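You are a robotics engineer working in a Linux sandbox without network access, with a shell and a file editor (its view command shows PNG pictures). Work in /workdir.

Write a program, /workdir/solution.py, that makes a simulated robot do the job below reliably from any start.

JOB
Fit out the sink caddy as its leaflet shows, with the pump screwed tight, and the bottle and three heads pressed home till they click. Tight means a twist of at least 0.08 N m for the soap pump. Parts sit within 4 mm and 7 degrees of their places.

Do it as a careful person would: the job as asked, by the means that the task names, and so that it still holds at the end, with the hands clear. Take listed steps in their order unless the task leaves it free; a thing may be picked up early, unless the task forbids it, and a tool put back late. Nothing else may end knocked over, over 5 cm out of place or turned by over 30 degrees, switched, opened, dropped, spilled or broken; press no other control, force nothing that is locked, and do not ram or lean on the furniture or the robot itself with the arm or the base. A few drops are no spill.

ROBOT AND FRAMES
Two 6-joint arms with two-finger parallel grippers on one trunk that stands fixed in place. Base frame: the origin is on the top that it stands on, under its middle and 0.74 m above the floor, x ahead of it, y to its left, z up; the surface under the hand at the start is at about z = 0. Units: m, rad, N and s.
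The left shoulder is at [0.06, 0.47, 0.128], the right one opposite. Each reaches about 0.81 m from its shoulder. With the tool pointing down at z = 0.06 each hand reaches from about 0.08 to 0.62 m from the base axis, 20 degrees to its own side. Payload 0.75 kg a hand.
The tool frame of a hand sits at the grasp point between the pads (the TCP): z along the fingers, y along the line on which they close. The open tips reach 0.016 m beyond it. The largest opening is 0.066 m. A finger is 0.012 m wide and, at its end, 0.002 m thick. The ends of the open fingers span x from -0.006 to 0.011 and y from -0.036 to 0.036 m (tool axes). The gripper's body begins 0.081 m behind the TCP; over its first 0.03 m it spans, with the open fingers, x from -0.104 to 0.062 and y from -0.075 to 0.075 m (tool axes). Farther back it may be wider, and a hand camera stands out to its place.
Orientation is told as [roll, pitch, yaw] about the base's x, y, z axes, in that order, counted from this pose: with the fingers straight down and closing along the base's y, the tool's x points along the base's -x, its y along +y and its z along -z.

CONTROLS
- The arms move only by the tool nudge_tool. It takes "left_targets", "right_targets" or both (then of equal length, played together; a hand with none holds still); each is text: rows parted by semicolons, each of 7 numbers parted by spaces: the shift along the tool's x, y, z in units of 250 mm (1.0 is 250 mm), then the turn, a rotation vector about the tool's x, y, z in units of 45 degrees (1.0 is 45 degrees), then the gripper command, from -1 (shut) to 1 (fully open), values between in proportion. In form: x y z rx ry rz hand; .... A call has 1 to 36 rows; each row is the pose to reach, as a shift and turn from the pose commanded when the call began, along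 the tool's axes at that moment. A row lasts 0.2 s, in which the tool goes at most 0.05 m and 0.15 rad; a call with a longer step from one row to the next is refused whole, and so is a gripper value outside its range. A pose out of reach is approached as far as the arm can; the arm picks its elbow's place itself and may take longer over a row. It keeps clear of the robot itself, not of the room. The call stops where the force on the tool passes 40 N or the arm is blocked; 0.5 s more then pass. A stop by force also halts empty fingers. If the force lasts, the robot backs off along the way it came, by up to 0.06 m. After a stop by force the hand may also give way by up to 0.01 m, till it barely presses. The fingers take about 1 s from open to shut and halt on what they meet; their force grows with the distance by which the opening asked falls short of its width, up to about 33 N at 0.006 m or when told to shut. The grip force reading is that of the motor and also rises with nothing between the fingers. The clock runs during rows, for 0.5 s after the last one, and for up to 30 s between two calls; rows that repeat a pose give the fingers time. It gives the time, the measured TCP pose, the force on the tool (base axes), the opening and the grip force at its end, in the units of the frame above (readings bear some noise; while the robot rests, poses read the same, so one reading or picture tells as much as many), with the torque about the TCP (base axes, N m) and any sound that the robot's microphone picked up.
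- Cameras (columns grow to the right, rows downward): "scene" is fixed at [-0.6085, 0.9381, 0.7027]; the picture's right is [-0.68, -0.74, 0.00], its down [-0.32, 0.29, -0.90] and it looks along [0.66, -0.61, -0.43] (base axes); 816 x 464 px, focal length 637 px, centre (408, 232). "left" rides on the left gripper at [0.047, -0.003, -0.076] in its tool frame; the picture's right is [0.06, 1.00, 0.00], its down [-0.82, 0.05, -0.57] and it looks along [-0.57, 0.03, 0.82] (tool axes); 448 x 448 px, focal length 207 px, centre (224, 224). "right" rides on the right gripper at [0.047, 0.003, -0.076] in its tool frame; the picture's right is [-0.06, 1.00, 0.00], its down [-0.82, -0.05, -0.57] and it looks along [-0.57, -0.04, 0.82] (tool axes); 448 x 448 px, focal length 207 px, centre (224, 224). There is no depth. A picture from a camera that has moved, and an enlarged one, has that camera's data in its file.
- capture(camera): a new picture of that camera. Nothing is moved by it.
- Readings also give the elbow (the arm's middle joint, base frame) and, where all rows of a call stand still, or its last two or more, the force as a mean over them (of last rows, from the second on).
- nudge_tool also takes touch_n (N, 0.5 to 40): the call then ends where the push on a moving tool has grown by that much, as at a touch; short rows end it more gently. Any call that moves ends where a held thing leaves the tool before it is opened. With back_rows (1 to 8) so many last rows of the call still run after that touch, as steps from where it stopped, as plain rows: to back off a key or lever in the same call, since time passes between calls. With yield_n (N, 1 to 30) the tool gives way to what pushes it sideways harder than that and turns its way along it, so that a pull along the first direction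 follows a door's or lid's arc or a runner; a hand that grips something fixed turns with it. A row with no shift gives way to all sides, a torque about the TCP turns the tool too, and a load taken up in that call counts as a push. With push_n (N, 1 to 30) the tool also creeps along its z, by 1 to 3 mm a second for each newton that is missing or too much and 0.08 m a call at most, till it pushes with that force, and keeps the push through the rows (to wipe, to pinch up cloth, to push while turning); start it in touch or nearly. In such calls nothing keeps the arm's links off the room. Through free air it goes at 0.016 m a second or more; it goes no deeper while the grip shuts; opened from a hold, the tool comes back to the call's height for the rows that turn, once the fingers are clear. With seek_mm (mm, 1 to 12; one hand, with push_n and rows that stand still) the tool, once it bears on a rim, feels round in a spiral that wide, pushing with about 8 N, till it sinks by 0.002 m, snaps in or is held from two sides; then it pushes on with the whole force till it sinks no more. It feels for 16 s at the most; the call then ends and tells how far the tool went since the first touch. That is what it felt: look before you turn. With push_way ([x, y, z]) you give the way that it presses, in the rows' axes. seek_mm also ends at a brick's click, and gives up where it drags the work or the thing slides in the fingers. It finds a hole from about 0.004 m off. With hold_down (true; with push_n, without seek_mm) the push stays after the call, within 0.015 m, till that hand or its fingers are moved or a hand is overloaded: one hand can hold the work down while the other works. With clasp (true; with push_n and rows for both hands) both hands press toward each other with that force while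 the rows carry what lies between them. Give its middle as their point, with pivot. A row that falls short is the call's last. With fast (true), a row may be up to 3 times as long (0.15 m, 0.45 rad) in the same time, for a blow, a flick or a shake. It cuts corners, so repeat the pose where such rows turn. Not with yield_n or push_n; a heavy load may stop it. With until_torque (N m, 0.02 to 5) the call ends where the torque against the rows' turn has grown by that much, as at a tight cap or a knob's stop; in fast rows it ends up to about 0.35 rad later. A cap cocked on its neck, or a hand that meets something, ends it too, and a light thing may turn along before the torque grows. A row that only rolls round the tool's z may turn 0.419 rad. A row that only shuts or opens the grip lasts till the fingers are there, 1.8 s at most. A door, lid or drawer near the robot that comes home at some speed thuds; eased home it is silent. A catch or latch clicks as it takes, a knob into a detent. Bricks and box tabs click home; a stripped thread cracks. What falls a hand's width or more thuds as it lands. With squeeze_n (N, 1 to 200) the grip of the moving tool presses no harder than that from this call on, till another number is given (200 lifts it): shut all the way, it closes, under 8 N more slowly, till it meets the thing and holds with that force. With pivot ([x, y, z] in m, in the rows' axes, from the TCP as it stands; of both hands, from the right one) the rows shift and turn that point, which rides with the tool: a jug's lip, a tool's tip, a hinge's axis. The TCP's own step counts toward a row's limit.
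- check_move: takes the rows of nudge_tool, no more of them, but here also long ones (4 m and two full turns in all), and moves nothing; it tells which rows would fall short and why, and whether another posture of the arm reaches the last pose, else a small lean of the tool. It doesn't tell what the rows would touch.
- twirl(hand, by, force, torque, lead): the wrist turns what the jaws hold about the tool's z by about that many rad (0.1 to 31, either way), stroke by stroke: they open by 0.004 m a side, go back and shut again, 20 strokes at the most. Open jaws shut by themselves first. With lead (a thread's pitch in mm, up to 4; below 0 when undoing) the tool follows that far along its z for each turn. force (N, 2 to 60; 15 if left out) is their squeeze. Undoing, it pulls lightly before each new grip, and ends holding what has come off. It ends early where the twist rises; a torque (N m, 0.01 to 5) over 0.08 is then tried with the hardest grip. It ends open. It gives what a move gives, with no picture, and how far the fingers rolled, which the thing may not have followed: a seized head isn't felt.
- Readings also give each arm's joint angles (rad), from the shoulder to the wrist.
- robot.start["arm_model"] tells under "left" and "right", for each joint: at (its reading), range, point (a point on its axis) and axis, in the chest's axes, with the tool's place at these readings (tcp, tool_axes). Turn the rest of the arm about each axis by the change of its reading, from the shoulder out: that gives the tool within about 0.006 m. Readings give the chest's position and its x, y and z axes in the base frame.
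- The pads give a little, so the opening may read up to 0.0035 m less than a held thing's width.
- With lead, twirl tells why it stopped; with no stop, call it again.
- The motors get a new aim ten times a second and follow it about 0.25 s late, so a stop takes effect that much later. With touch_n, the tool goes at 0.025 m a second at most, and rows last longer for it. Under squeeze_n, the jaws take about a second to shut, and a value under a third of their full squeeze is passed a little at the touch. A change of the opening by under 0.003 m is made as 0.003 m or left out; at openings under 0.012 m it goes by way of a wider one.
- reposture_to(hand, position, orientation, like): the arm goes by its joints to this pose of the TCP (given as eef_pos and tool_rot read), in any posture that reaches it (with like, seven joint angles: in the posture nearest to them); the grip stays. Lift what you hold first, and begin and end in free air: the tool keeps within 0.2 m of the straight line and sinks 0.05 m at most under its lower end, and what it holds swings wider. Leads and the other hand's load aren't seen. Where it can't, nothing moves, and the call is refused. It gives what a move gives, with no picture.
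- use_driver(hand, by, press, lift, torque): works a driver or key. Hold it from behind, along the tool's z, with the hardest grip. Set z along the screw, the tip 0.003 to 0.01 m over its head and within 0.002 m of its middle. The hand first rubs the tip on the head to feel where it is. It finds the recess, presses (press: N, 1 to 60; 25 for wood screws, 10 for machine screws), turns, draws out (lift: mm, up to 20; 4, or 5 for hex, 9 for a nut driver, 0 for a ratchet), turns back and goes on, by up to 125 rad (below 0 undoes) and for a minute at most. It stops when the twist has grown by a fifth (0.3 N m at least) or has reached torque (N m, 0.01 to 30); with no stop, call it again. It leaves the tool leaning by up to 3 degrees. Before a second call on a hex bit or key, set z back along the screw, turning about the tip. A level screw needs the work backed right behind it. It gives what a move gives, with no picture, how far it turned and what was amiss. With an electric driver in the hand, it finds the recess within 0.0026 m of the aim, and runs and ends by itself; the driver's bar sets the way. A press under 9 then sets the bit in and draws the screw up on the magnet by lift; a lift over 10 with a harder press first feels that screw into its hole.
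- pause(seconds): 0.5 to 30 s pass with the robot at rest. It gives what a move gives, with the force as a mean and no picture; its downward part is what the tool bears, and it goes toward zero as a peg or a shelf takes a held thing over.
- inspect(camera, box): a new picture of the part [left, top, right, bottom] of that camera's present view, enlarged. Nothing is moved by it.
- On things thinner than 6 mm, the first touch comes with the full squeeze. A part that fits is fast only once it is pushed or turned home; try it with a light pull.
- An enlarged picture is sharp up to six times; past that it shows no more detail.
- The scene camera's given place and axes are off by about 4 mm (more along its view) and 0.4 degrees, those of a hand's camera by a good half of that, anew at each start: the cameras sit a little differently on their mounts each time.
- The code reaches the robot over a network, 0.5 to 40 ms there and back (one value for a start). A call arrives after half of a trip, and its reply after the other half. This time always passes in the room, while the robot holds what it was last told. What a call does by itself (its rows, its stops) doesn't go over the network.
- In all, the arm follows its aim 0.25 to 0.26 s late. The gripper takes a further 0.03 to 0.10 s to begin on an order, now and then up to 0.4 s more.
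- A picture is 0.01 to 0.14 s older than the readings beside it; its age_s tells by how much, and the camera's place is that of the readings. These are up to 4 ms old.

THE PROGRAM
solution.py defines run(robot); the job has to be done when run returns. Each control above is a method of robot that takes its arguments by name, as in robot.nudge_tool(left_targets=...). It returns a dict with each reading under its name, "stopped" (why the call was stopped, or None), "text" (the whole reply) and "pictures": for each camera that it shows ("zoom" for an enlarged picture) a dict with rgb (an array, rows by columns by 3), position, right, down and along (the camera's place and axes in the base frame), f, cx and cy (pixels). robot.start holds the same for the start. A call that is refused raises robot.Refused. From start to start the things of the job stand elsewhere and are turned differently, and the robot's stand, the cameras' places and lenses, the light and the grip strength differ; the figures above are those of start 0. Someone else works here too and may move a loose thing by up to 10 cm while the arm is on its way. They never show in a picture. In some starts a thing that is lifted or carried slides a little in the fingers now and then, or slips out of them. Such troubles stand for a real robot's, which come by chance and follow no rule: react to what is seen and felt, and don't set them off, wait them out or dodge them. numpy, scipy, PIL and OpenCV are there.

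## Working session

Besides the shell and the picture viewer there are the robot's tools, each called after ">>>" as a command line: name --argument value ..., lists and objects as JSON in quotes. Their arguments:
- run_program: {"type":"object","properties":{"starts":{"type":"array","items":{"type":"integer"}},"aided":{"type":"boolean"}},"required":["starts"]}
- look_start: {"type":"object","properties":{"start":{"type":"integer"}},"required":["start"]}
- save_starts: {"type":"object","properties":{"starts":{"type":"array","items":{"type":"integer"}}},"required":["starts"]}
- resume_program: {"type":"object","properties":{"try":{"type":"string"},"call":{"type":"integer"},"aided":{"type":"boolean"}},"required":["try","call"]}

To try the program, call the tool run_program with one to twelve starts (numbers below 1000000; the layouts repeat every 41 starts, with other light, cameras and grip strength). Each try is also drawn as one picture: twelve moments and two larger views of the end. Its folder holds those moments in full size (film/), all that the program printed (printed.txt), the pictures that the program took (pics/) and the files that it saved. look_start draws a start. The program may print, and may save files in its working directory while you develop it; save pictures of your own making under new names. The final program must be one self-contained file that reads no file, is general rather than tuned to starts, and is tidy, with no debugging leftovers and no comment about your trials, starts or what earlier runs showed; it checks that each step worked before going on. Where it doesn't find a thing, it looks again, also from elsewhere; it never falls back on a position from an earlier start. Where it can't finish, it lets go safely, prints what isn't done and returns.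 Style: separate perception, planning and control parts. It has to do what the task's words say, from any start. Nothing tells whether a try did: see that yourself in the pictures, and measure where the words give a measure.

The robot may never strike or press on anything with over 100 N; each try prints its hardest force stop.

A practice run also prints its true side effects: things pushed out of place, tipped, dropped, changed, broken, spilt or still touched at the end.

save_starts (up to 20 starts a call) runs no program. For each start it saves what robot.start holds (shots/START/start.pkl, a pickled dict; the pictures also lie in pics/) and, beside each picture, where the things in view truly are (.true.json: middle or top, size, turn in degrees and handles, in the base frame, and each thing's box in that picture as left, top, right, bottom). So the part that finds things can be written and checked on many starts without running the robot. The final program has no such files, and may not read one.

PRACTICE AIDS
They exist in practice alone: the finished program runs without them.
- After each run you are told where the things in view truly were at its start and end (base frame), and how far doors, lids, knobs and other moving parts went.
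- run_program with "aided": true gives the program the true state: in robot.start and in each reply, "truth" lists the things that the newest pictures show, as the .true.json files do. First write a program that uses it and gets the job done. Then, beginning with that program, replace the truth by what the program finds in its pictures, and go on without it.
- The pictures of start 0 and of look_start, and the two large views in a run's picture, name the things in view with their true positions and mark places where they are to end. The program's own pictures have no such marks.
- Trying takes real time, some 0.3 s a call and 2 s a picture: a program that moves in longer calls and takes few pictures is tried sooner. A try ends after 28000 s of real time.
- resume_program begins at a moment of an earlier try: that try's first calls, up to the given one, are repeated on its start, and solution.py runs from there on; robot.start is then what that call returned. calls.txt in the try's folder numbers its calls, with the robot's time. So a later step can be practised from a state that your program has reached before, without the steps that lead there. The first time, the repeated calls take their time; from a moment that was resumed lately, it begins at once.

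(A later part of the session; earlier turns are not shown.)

```bash
cd /workdir && sed -n 95,300p dev/src/00_head.py
```

```text
def twist_between(A, B):
    return np.r_[B[:3, 3] - A[:3, 3], vector_of(B[:3, :3] @ A[:3, :3].T)]


def raised(T, height):
    return shift(z=height) @ T


def length(v):
    return np.sqrt(np.sum(np.square(v), axis=-1))


def unit(v):
    return v / np.maximum(length(v), 1e-12)[..., None]


def angle_between(a, b):
    return np.arccos(np.clip(np.sum(unit(a) * unit(b), axis=-1), -1, 1))


DOWNWARD = spin(1, np.pi)


def ring(z, half_x, half_y=None, radius=None, count=48):
    """Corner points of a level rounded rectangle; a circle if only half_x is given."""
    half_y = half_x if half_y is None else half_y
    radius = min(half_x, half_y) if radius is None else radius
    angle = (np.arange(count) + 0.5) * 2 * np.pi / count
    c, s = np.cos(angle), np.sin(angle)
    reach = radius / np.cos(np.pi / max(count, 24))
    return np.c_[np.sign(c) * (half_x - radius) + reach * c,
                 np.sign(s) * (half_y - radius) + reach * s, np.full(count, z)]


def loft(*rings, at=np.eye(4)):
    """A convex piece through rings (the arguments of ring), as a function of the fineness."""
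    return lambda count: apply(at, np.vstack([ring(*r, count=count) for r in rings]))


def rounded(low, high, half_x, half_y, corner, edge, at=np.eye(4)):
    """A box with rounded upright corners and rounded top and bottom edges."""
    rings = []
    for angle in np.arange(4) * 30 * DEG:
        inset, rise = edge * (1 - np.sin(angle)), edge * (1 - np.cos(angle))
        size = (half_x - inset, half_y - inset, max(corner - inset, 0.05))
        rings += [(low + rise, *size), (high - rise, *size)]
    return loft(*rings, at=at)


def corners(*points):
    """A convex piece given by its corner points."""
    return lambda count: np.array(points, float)


def box(x, y, z):
    return corners(*itertools.product(x, y, z))


class Solids:
    """Convex pieces, each as the planes that bound it and a ball around it."""

    def __init__(self, planes, sizes, centres, radii):
        self.planes, self.sizes, self.centres, self.radii = planes, sizes, centres, radii

    @classmethod
    def around(cls, clouds):
        planes = [np.unique(ConvexHull(c).equations.round(6) + 0.0, axis=0) for c in clouds]
        centres = np.array([(c.min(0) + c.max(0)) / 2 for c in clouds])
        radii = np.array([length(c - m).max() for c, m in zip(clouds, centres)])
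        return cls(np.vstack(planes), np.array([len(p) for p in planes]), centres, radii)

    @classmethod
    def joined(cls, groups):
        names = ("planes", "sizes", "centres", "radii")
        return cls(*(np.concatenate([getattr(g, name) for g in groups]) for name in names))

    def placed(self, T, grow=0.0):
        planes = self.planes @ inverse(T) - [0, 0, 0, grow]
        return Solids(planes, self.sizes, apply(T, self.centres), self.radii + max(2 * grow, 0))

    def pieces(self):
        return np.split(self.planes, np.cumsum(self.sizes)[:-1])

    def distance(self, points):
        """A lower bound of each point's distance from each piece; negative inside."""
        side = points @ self.planes[:, :3].T + self.planes[:, 3]
        return np.maximum.reduceat(side, np.cumsum(self.sizes) - self.sizes, axis=-1)

    def hide(self, points, eye):
        """Which of the points cannot be seen from eye."""
        hidden = np.zeros(len(points), bool)
        rays = points - eye
        to_centre = self.centres - eye
        along = np.clip(rays @ to_centre.T / np.sum(rays * rays, 1)[:, None], 0, 1)
        near = np.sum(to_centre ** 2, 1) - along * (2 * rays @ to_centre.T) \
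            + along ** 2 * np.sum(rays * rays, 1)[:, None] < self.radii ** 2
        ends = np.cumsum(self.sizes)
        for k in np.flatnonzero(near.any(0)):
            rows = np.flatnonzero(near[:, k] & ~hidden)
            planes = self.planes[ends[k] - self.sizes[k]:ends[k]]
            at_point = points[rows] @ planes[:, :3].T + planes[:, 3]
            at_eye = planes[:, :3] @ eye + planes[:, 3]
            if at_eye.max() < 0:
                continue
            cross = at_point / (at_point - at_eye + 1e-12)
            enter = np.where(at_point > 0, np.where(at_eye > 0, 2.0, cross), 0.0).max(1)
            leave = np.where((at_point <= 0) & (at_eye > 0), cross, 1.0).min(1)
            hidden[rows] = enter < leave
        return hidden


class Shape:
    """A rigid thing: convex pieces, and closed lines (marks) on its upward faces."""

    def __init__(self, pieces, marks=()):
        self.pieces, self.marks = pieces, marks

    @cached_property
    def clouds(self):
        return [piece(16) * MM for piece in self.pieces]

    @cached_property
    def solids(self):
        return Solids.around(self.clouds)

    @cached_property
    def points(self):
        return np.vstack(self.clouds)

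    @cached_property
    def centre(self):
        return (self.points.min(0) + self.points.max(0)) / 2

    @cached_property
    def radius(self):
        return length(self.points - self.centre).max()

    def skin(self, spacing):
        """Points about this far apart all over the surface, and the normals there."""
        points, normals = [], []
        for cloud in self.clouds:
            hull = ConvexHull(cloud)
            for triangle, plane in zip(cloud[hull.simplices], hull.equations):
                steps = int(length(triangle - np.roll(triangle, 1, 0)).max() / spacing * 1.5) + 1
                i, j = np.triu_indices(steps + 1)
                points.append(np.c_[i, j - i, steps - j] / steps @ triangle)
                normals.append(np.tile(plane[:3], (len(i), 1)))
        points, normals = np.vstack(points), np.vstack(normals)
        outside = self.solids.distance(points + 0.3 * MM * normals).min(1) > 0
        points, normals = points[outside], normals[outside]
        order = np.argsort(-length(points - self.centre))
        keep = order[np.unique(np.round(points[order] / spacing), axis=0, return_index=True)[1]]
        return points[keep], normals[keep]

    @cached_property
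    def edges(self):
        """Samples on all edges: point, direction, the normals of both faces, sharpness and the
        spacing up to which the sample is used. Any leading part is an even choice."""
        fine = [piece(48) * MM for piece in self.pieces]
        solids = Solids.around(fine)
        lines = []
        for k, cloud in enumerate(fine):
            hull = ConvexHull(cloud)
            normals = hull.equations[:, :3]
            face, corner = np.nonzero(hull.neighbors > np.arange(len(normals))[:, None])
            other = hull.neighbors[face, corner]
            bend = angle_between(normals[face], normals[other])
            ends = [cloud[hull.simplices[face, (corner + i) % 3]] for i in (1, 2)]
            lines.append(np.c_[ends[0], ends[1], normals[face], normals[other], bend > 40 * DEG,
                               np.full(len(bend), k)][bend > DEG])
        for mark in self.marks:
            rest = np.tile([0, 0, 1, 0, 0, 1, 1, -1], (len(mark), 1))
            lines.append(np.c_[mark * MM, np.roll(mark, -1, 0) * MM, rest])
        lines = np.vstack(lines)
        span = length(lines[:, 3:6] - lines[:, :3])
        counts = np.ceil(span / (1.5 * MM)).astype(int)
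        index = np.repeat(np.arange(len(lines)), counts)
        share = np.concatenate([(np.arange(n) + 0.5) / n for n in counts])
        lines = lines[index]
        run = lines[:, 3:6] - lines[:, :3]
        points = lines[:, :3] + share[:, None] * run
        buried = (solids.distance(points) < 0.05 * MM) & (np.arange(len(fine)) != lines[:, 13:])
        spacing = (span / counts)[index] / ((np.arange(len(index)) * 0.618034 + 0.3) % 1 + 1e-6)
        order = np.argsort(-spacing)
        order = order[~buried.any(1)[order] | (lines[order, 13] < 0)]
        return (points[order], unit(run[order]), lines[order, 6:9], lines[order, 9:12],
                lines[order, 12] > 0, spacing[order])

    @cached_property
    def core(self):
        return self.solids.placed(np.eye(4), -0.25 * MM)

    def outline(self, T, eye, spacing):
        """Points and directions (own frame) of the edges that show from eye when it stands at T."""
        eye = apply(inverse(T), eye)
        count = np.searchsorted(-self.edges[5], -spacing)
        points, ways, first, second, sharp, _ = (a[:count] for a in self.edges)
        sight = eye - points
        front, back = np.sum(first * sight, 1) > 0, np.sum(second * sight, 1) > 0
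        keep = np.flatnonzero((front != back) | (sharp & front))
        keep = keep[np.abs(np.sum(unit(sight[keep]) * ways[keep], 1)) < 0.93]
        keep = keep[~self.core.hide(points[keep], eye)]
        return points[keep], ways[keep]

    def scaled(self, factors):
        return Shape([lambda count, piece=piece: piece(count) * factors for piece in self.pieces])
```

```bash
cd /workdir && wc -l dev/src/* && cat dev/src/85_skills.py
```

```text
   300 dev/src/00_head.py
    47 dev/src/10_shapes.py
   144 dev/src/15_parts.py
   158 dev/src/20_kinematics.py
   199 dev/src/30_vision.py
   112 dev/src/35_calibration.py
   172 dev/src/40_detection.py
   160 dev/src/45_world.py
   205 dev/src/50_space.py
   234 dev/src/55_regrasp.py
   210 dev/src/70_control.py
   145 dev/src/80_explore.py
   406 dev/src/85_skills.py
   179 dev/src/90_job.py
  2671 total


# ======================================================================================
# Control: picking up, setting down and fitting
# ======================================================================================

THREAD, PITCH, TIGHT = 4 * np.pi, 3 * MM, 0.14
DABS = np.array([(0, 0), (0, 0), (0.8, 0), (-0.8, 0), (0, 0.8), (0, -0.8)]) * MM


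def circling(force, turns):
    """Forces for successive rows: steadily downward, with a small part that goes round."""
    angle = np.arange(6 * turns) * 60 * DEG
    sway = min(0.4 * force, 2.0) * np.c_[np.cos(angle), np.sin(angle), 0 * angle]
    return np.vstack([sway, np.zeros((2, 3))]) - force * UP


def upright(tool, axis):
    """The tool at its height and roll, pointing straight down the vertical through this point."""
    return shift(*axis[:2], tool[2, 3]) @ spin(2, np.arctan2(-tool[1, 0], -tool[0, 0])) @ DOWNWARD


class Fitter(Explorer):
    """The skills of the job. Each raises Trouble when what it sees or feels is not as planned."""

    def view_of(self, hand, shape, T):
        outline = apply(T, shape.centre + 1.15 * (shape.points - shape.centre))
        return [self.rig.close_up(self.rig.station(hand.side), outline)]

    def check(self, guess, name, views):
        SHOW(name, guess, views, self)  #DEV
        if guess.support < 0.55:
            raise Trouble(f"the {name} is not where it was expected")

    def look_at(self, hand, thing, reach):
        """Refines the pose of a thing that rests on the table or stands in another."""
        views = self.view_of(hand, thing.shape, thing.pose)
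        guess = self.world.refine(thing, views, self.blockers(thing), reach)
        self.check(guess, thing.name, views)
        self.world.put(thing, guess.pose)

    def load_guess(self, hand, shift_doubt, turn_doubt, slide=0.0, turn=0.0):
        """The part in the hand; it can only slide and turn between the pads."""
        load, tool = hand.load, hand.tool
        prior = certainty((shift_doubt, 0.5 * MM, shift_doubt), (1.5 * DEG, turn_doubt, 1.5 * DEG), tool[:3, :3])
        T = raised(tool, -slide) @ shift(z=10 * MM) @ spin(1, turn) @ shift(z=-10 * MM) @ load.pose
        return Guess(load.shape, T, prior, apply(inverse(load.pose), 10 * MM * UP))

    def look_at_load(self, hand):
        """Checks that the part is still in the hand and finds how it sits there."""
        part = hand.load.part
        if not hand.holds():
            raise Trouble(f"the {part.name} has slipped out of the fingers")
        views, best = self.view_of(hand, part.shape, hand.tool @ hand.load.pose), None
        for slide, turn in itertools.product((0, 7 * MM, 14 * MM), np.array([0, -12, 12, -25, 25]) * DEG):
            if best is None or best.support < 0.75:
                guess = self.load_guess(hand, 2 * MM, 4 * DEG, slide, turn)
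                fit([guess], views, narrowing(6 * MM), self.blockers(part))
                best = guess if best is None or guess.support > best.support + 0.05 else best
        self.check(best, part.name + " in the hand", views)
        hand.load.pose = inverse(hand.tool) @ best.pose

    def draw_back(self, hand, tool, distance, upward):
        """Takes the hand to the tool pose and back from there, as far as the arm has room."""
        poses = np.array([hand.arm.backed(tool, share * distance, upward) for share in (0, 0.25, 0.5, 0.75, 1)])
        q, room = hand.arm.solve(poses)
        possible = (room > -0.02) & self.space(hand).fits_arm(q, 0)
        self.rig.slide(hand, *poses[:1 + np.argmin(np.r_[possible[1:], False])])

    def close_in(self, hand, part, stance):
        """Takes the open fingers from the hover to both sides of the part."""
        self.rig.slide(hand, hand.arm.backed(part.pose @ stance.hold.tool, 30 * MM, stance.upward))
        self.look_at(hand, part, 3 * MM)
        self.rig.grip(hand, stance.hold.gap)
        self.ease_in(hand, part.pose @ stance.hold.tool, stance.upward)

    def ease_in(self, hand, tool, upward):
        for distance, rounds in ((18 * MM, 2), (4 * MM, 1), (0, 3)):
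            miss = self.rig.ease(hand, hand.arm.backed(tool, distance, upward), rounds, 1 * MM)
        LOG("   eased in", miss * 1e3, hand.force)  #DEV
        if length(miss) > 5 * MM:
            raise Trouble("the fingers met something on their way in")

    def grasp(self, hand, part, hold, T):
        """Shuts the fingers on the part that stands at T."""
        self.rig.pinch(hand, part.kind.soft)
        LOG("   grasp gap", hand.gap)  #DEV
        least = 0.5 * hold.width if part.kind.soft else max(hold.width - 6 * MM, 1 * MM)
        if not least < hand.gap < hold.width + 2 * MM:
            self.rig.grip(hand, hold.gap)
            raise Trouble(f"the fingers did not get hold of the {part.name}")
        held = inverse(hand.tool) @ T
        held[1, 3] -= apply(held, apply(hold.tool, 10 * MM * UP))[1]
        hand.load = Load(part, hold, held, hand.gap)

    def approach(self, part, stance):
        """Brings a hand's open fingers to both sides of a part; returns the hand."""
        hand = self.rig.hands[stance.side]
        self.go(self.rig.other(hand), PARKED)
        part.pose = stance.place
        self.remap()
        self.go_to(hand, hand.arm.backed(stance.tool, HOVER, stance.upward))
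        if part.rider_of is self.world.block:
            self.look_at(hand, part.rider_of, 6 * MM)
        self.look_at(hand, part, 6 * MM)
        self.rig.check_reach(hand, part.pose @ stance.hold.tool)
        self.close_in(hand, part, stance)
        return hand

    def take(self, part, stance):
        hand = self.approach(part, stance)
        self.grasp(hand, part, stance.hold, part.pose)
        part.pose = part.rider_of = part.packed = None
        self.remap()
        return hand

    def pick(self, part, stance):
        depth = part.depth
        hand = self.take(part, stance)
        self.draw_back(hand, raised(hand.tool, depth), 20 * MM, 1)
        self.look_at_load(hand)

    def tool_for(self, hand, place):
        return hand.arm.within_reach(place @ inverse(hand.load.pose), place[:3, 3], 4 * DEG)

    def let_go(self, hand, stance, carrier, tool):
        """Leaves the part on the carrier (None for the table), centred at this pose of the tool."""
        part = hand.load.part
        part.pose, part.rider_of = tool @ hand.load.pose, carrier
        self.withdraw(hand, stance, tool)

    def withdraw(self, hand, stance, tool):
        """Opens the fingers as wide as there is room, centres them at the tool pose and draws them back."""
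        hand.load = None
        gap, wide = stance.hold.gap, min(stance.hold.gap + 12 * MM, OPEN)
        roomy = self.space(hand).with_gap(wide).fits_hand(hand.q[None], 4 * MM)[0]
        self.rig.grip(hand, wide if roomy else gap)
        self.rig.ease(hand, tool, 2, 2 * MM)
        self.draw_back(hand, tool, HOVER, stance.upward)
        self.rig.grip(hand, OPEN)
        self.remap()

    def set_down(self, hand, stance):
        part = hand.load.part
        self.go_to(hand, hand.arm.backed(self.tool_for(hand, raised(stance.place, 8 * MM)), 20 * MM, 1))
        self.look_at_load(hand)
        for height, rounds in ((6 * MM, 1), (2 * MM, 2), (-1.5 * MM, 1)):
            miss = self.rig.ease(hand, self.tool_for(hand, raised(stance.place, height)), rounds)
        LOG("   set down miss", miss * 1e3, hand.force)  #DEV
        self.let_go(hand, stance, None, hand.tool)
        part.pose = stance.place
        self.look_at(hand, part, 6 * MM)

    def put_away(self, hand):
        """Lowers the load onto open table, however it hangs in the fingers, and lets go."""
        drop = max(apply(hand.load.pose, hand.load.part.shape.points)[:, 2].max(), 17 * MM)
        tools = np.array([shift(*spot[:2], drop + 2 * MM) @ spin(2, yaw * DEG) @ DOWNWARD
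                          for spot in open_spots(self.terrain) for yaw in (0, 90, -90)]).reshape(-1, 4, 4)
        q, room = hand.arm.solve(raised(tools, 40 * MM))
        good = (np.minimum(room, hand.arm.solve(tools)[1]) > 0.1) & self.space(hand).allows(q, 15 * MM)
        if not good.any():
            raise Trouble(f"there is no room for the {hand.load.part.name}")
        self.go(hand, q[np.argmax(good)])
        with suppress(Trouble):
            self.rig.slide(hand, tools[np.argmax(good)], touch_n=5)
        self.go(hand, hand.q)
        hand.load = None
        self.rig.grip(hand, OPEN)
        self.draw_back(hand, hand.tool, HOVER, 1)

    def hand_over(self, giver, giving, taking):
        part, taker = giver.load.part, self.rig.other(giver)
        self.go(taker, PARKED)
        self.go_to(giver, self.tool_for(giver, giving.place))
        self.look_at_load(giver)
        T = giver.tool @ giver.load.pose
        self.go_to(taker, taker.arm.backed(T @ taking.hold.tool, 2 * HOVER, 0))
        for distance, reach in ((HOVER, 5 * MM), (30 * MM, 3 * MM)):
            self.rig.slide(taker, taker.arm.backed(T @ taking.hold.tool, distance, 0))
            views = self.view_of(taker, part.shape, T)
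            guess = Guess(part.shape, T, certainty(reach / 2, 1.5 * DEG))
            fit([guess], views, narrowing(reach), self.blockers(part))
            self.check(guess, part.name + " in the other hand", views)
            T = guess.pose
        self.rig.grip(taker, taking.hold.gap)
        self.ease_in(taker, T @ taking.hold.tool, 0)
        self.grasp(taker, part, taking.hold, T)
        self.withdraw(giver, giving, giver.tool)
        self.draw_back(giver, giver.tool, HOVER / 2, 0)
        self.look_at_load(taker)
        self.go(giver, PARKED)

    def watch(self, hand, points, tools):
        """Takes the other hand to where it sees the points, clear of this one at these tool poses."""
        watcher = self.rig.other(hand)
        centres, radii = arm_balls(hand.arm, np.vstack([hand.q, hand.arm.solve(np.array(tools))[0]]))
        space = Space(watcher.arm, self.terrain, (centres.reshape(-1, 3), np.tile(radii, len(centres)) + 0.025))
        blockers = Solids.joined([POLE.solids, arm_solids(hand.arm, hand.q, hand.gap), *self.blockers()])
        self.go(watcher, best_view(space, watcher.q, points, blockers, (hand.tool @ hand.arm.mount)[:3, 3]))

    def site_views(self, hand, part, T):
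        """Both hand cameras' views of the caddy and of the part, which is about at T. If the caddy
        has shifted, the model follows it."""
        caddy = self.world.caddy
        site = np.vstack([apply(place, part.shape.points) for place in (T, self.world.seat_of(part))])
        targets = np.vstack([site + 12 * MM, site - 12 * MM]), apply(caddy.pose, CADDY.points * 1.1)
        stations = [self.rig.station(h.side) for h in (hand, self.rig.other(hand))]
        views = [self.rig.close_up(station, points) for station in stations for points in targets]
        guess = refit(caddy, caddy.pose, views[1::2], self.blockers(caddy), 9 * MM)
        self.check(guess, caddy.name, views[1::2])
        self.world.put(caddy, guess.pose)
        return views

    def fit_site(self, views, part, guess, reach):
        """Fits the part's guess, its parent and the caddy at once, as the first camera's arm reckons them."""
        parent, caddy = part.parent, self.world.caddy
        guesses = {caddy: Guess(CADDY, caddy.pose, certainty((reach, reach, 0.7 * MM), (0.15 * DEG, 0.15 * DEG, 7 * reach)))}
        if parent is not caddy:
            guesses[parent] = Guess(parent.shape, parent.pose, certainty((reach / 2, reach / 2, 1 * MM), 2 * DEG))
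        guesses[part] = guess
        fit(list(guesses.values()), views, narrowing(reach), self.blockers(*guesses),
            {views[-1].station: certainty(1 * MM, 0.15 * DEG)})
        for thing, fitted in guesses.items():
            self.check(fitted, thing.name, views)
        self.world.put(caddy, levelled(guesses[caddy].pose))
        if parent is not caddy:
            self.world.put(parent, guesses[parent].pose)

    def over_seat(self, hand, place):
        """The posture that holds the load a little above its entry, aside from whatever stands close."""
        steps = [spin(2, heading * DEG)[:3, 0] * aside * MM for aside in (0, 4, 8, 12) for heading in range(0, 360, 45)]
        tools = [self.tool_for(hand, shift(*step) @ raised(place, hand.load.part.entry + 15 * MM)) for step in steps]
        q, room = hand.arm.solve(np.array(tools))
        free = sum(self.space(hand).allows(q, margin) & (room > -0.02) for margin in (4 * MM, 7 * MM))
        return q[np.argmax(free)]

    def offer(self, hand, stance):
        """Brings the held part to just over its seat; returns its pose when seated."""
        part = hand.load.part
        variant = inverse(self.world.seat_of(part)) @ stance.place
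        self.go(hand, self.over_seat(hand, stance.place))
        self.look_at_load(hand)
        rim = apply(self.world.seat_of(part), ring(part.entry + 6 * MM, 0.03, count=12))
        self.watch(hand, rim, [stance.tool, hand.arm.backed(stance.tool, HOVER, stance.upward)])
        guess = self.load_guess(hand, 1.5 * MM, 3 * DEG)
        self.fit_site(self.site_views(hand, part, guess.pose), part, guess, 4 * MM)
        hand.load.pose = inverse(hand.tool) @ guess.pose
        return self.world.seat_of(part) @ variant

    def height_over(self, hand, place):
        return (hand.tool @ hand.load.pose)[2, 3] - place[2, 3]

    def bear_on(self, hand, place, lead, forces):
        """Bears on the mouth of the held part, aimed at the place from lead below where it is. The
        aim gives way where the caddy guides the part; elsewhere it is steered back to the middle."""
        load, part, height = hand.load, hand.load.part, self.height_over(hand, place)
        mouth = part.kind.mouth * UP
        aside = (apply(hand.tool @ load.pose, mouth) - apply(place, mouth)) * [1, 1, 0]
        if part.parent is self.world.caddy and not part.kind.soft:
            load.trim = aside / 2 * (height < part.entry - 4 * MM)
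        else:
            load.trim = np.clip(load.trim - aside / 2, -3 * MM, 3 * MM)
        there = shift(*load.trim) @ raised(place, height - lead)
        end = apply(there, part.shape.centre * UP) - part.shape.centre * UP + mouth
        self.rig.bear(hand, self.tool_for(hand, there), end, forces)
        LOG("   bear", round(-forces[-1][2], 1), (apply(hand.tool @ load.pose, mouth) - apply(place, mouth)) * 1e3, hand.force, hand.gap)  #DEV

    def back_out(self, hand, place):
        part = hand.load.part
        self.rig.slide(hand, self.tool_for(hand, raised(place, part.entry + 15 * MM)), speed=0.04)
        part.rider_of = None
        raise Stuck(f"the {part.name} does not go in")

    def enter(self, hand, place, rim):
        """Dabs the held part at its opening, whose rim it meets at this height, till it is in."""
        self.rig.ease(hand, self.tool_for(hand, raised(place, rim + 8 * MM)))
        for dab in DABS:
            for height, rounds in ((4 * MM, 5), (0, 1), (-3 * MM, 1)):
                self.rig.ease(hand, self.tool_for(hand, raised(place @ shift(*dab), rim + height)), rounds)
                LOG("   at", round(height * 1e3, 1), ((hand.tool @ hand.load.pose)[:3, 3] - place[:3, 3]) * 1e3, hand.force)  #DEV
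            if self.height_over(hand, place) > rim - 2.5 * MM:
                self.bear_on(hand, place, 1.5 * MM, circling(2.5, 2))
            if self.height_over(hand, place) < rim - 2.5 * MM:
                return
        self.back_out(hand, place)

    def sink(self, hand, place):
        """Lets the held part down with a light, circling push till it stops; returns its height."""
        part, height, force, stalls = hand.load.part, self.height_over(hand, place), 2.0, 0
        while stalls < (3 if height > (7 if part.fastening else 2) * MM else 1) and height > -4 * MM and force < 13:
            sliding = force == 2 and 20 * MM < height < part.entry - 5 * MM
            lead = np.clip(height - 18 * MM, 2 * MM, 7 * MM) if sliding else 1.5 * MM
            self.bear_on(hand, place, lead, circling(force, 1 if sliding else 2))
            sunk, height = height - self.height_over(hand, place), self.height_over(hand, place)
            if sunk > 0.8 * MM:
                force, stalls = max(force - sunk / (2 * MM), 2.0), 0
            else:
                force, stalls = force + 1.5, stalls + (hand.force[2] > 3)
        return height

    def press(self, hand, place, latches):
        """Pushes on the held part, harder and harder, till so many latches have clicked in all."""
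        force = 10
        with suppress(Trouble):
            while self.rig.latches < latches and force < 50 and hand.force[2] < 35 \
                    and self.height_over(hand, place) > -5 * MM:
                self.bear_on(hand, place, 0, np.array([-force * UP] * 4))
                force += 4

    def push_home(self, hand, place, latches):
        """Takes the held part, which has entered, to its seat."""
        part = hand.load.part
        part.rider_of = part.parent
        heard = self.rig.latches
        if self.sink(hand, place) > 11 * MM and self.rig.latches <= heard and not part.fast:
            self.back_out(hand, place)
        self.press(hand, place, latches)

    def release(self, hand, stance, place):
        """Takes the push off the held part, which is about at the place, and lets go of it there."""
        part = hand.load.part
        if part.kind.soft:
            self.rig.ease(hand, self.tool_for(hand, raised(place, 0.5 * MM)), 4, 0.8 * MM)
        else:
            self.bear_on(hand, place, 0, np.array([-0.5 * UP] * 3))
        SNAP(self, hand, "down")  #DEV
        self.let_go(hand, stance, part.parent, self.tool_for(hand, raised(place, self.height_over(hand, place))))

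    def insert(self, hand, stance):
        part = hand.load.part
        place = self.offer(hand, stance)
        for rim in sorted({part.entry, part.entry - part.kind.mouth}, reverse=True):
            self.enter(hand, place, rim)
        self.push_home(hand, place, self.rig.latches + 1 if part.fastening == "click" else -np.inf)
        self.release(hand, stance, place)

    def reseat(self, part, stance, latches):
        """Lifts a part that stands in its parent a little, which frees it if it is jammed and lets
        a latch take again, and pushes it home. Returns the hand."""
        seats = self.world.seat_of(part) @ part.kind.symmetries
        place = seats[np.argmax(np.trace(inverse(stance.place) @ seats, axis1=1, axis2=2))]
        hand = self.take(part, stance)
        if part.fast:
            place = hand.tool @ hand.load.pose
        part.rider_of, height = part.parent, self.height_over(hand, place)
        for lift in (4 * MM, 8 * MM):
            self.rig.ease(hand, self.tool_for(hand, raised(place, height + lift)), 2, 1 * MM)
        self.push_home(hand, place, latches)
        self.release(hand, stance, place)
        return hand

    def push(self, part, stance, latches):
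        """Presses on the top part of a stack with the fingertips. Returns the hand."""
        hand = self.approach(part, stance)
        place, part.pose = part.pose, None
        hand.load = Load(part, stance.hold, inverse(stance.hold.tool), hand.gap)
        self.remap()
        self.press(hand, place, latches)
        hand.load, part.pose = None, place
        self.draw_back(hand, hand.tool, HOVER, stance.upward)
        self.rig.grip(hand, OPEN)
        self.remap()
        return hand

    def turn(self, hand, axis, angle):
        """Turns the hand about the upright axis, bearing down lightly. Returns the twist that it meets."""
        T = upright(hand.tool, axis)
        self.rig.bear(hand, T, T[:3, 3], np.tile(-6 * UP, (int(angle / 0.13) + 3, 1)), hand.arm.sign * angle)
        LOG("   turn", round(angle, 2), hand.tool[:3, 3] * 1e3, hand.force, round(hand.torque[2], 2))  #DEV
        return hand.torque[2]

    def stroke(self, hand, part, axis, end):
        """Turns the gripped part till the wrist's roll is at the end, the part is tight or the
        fingers slip off it. Returns the angle."""
        start, sign = hand.q[5], hand.arm.sign
        twist = [self.turn(hand, axis, angle) for angle in (0, 0, 0.15)][-1]
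        while not part.fast and sign * (end - hand.q[5]) > 0.3 and length(hand.tool[:2, 3] - axis[:2]) < 4 * MM:
            before, twist = twist, self.turn(hand, axis, 0.3)
            part.fast = (before + twist) / 2 > TIGHT
        return sign * (hand.q[5] - start)

    def screw(self, part, stance, route):
        """Turns the part down its thread, stroke by stroke, in a grip that slips before the thread
        can strip. Returns the hand."""
        hand = self.approach(part, stance)
        axis, turned = (part.pose @ stance.hold.tool)[:3, 3], 0.0
        start, end = route.roll_span(hand.side, hand.q)[::int(hand.arm.sign)]
        while not part.fast and turned < 1.5 * THREAD:
            self.rig.grip(hand, stance.hold.gap)
            self.rig.follow(hand, densely([hand.q, np.r_[hand.q[:5], start]], 0.02))
            height = stance.tool[2, 3] - PITCH * min(turned, THREAD) / (2 * np.pi)
            self.rig.ease(hand, upright(raised(hand.tool, height - hand.tool[2, 3]), axis), 3, 1 * MM)
            self.rig.grip(hand, 0, 18 if turned < THREAD + 1 else 26)
            turned += max(self.stroke(hand, part, axis, end), 0.5)
        self.withdraw(hand, stance, upright(hand.tool, axis))
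        return hand

    def verify(self, hand, part):
        """Finds out how a part stands in or on its parent."""
        views = self.site_views(hand, part, part.pose)
        guess = self.world.find_over_seat(part, views, self.blockers(part))
        guess = Guess(part.shape, guess.pose, certainty(2 * MM, 3 * DEG))
        self.fit_site(views, part, guess, 4 * MM)
        self.world.put(part, guess.pose)
        self.remap()
        LOG("   misfit", np.array(self.world.misfit(part)) / [MM, MM, DEG])  #DEV
```

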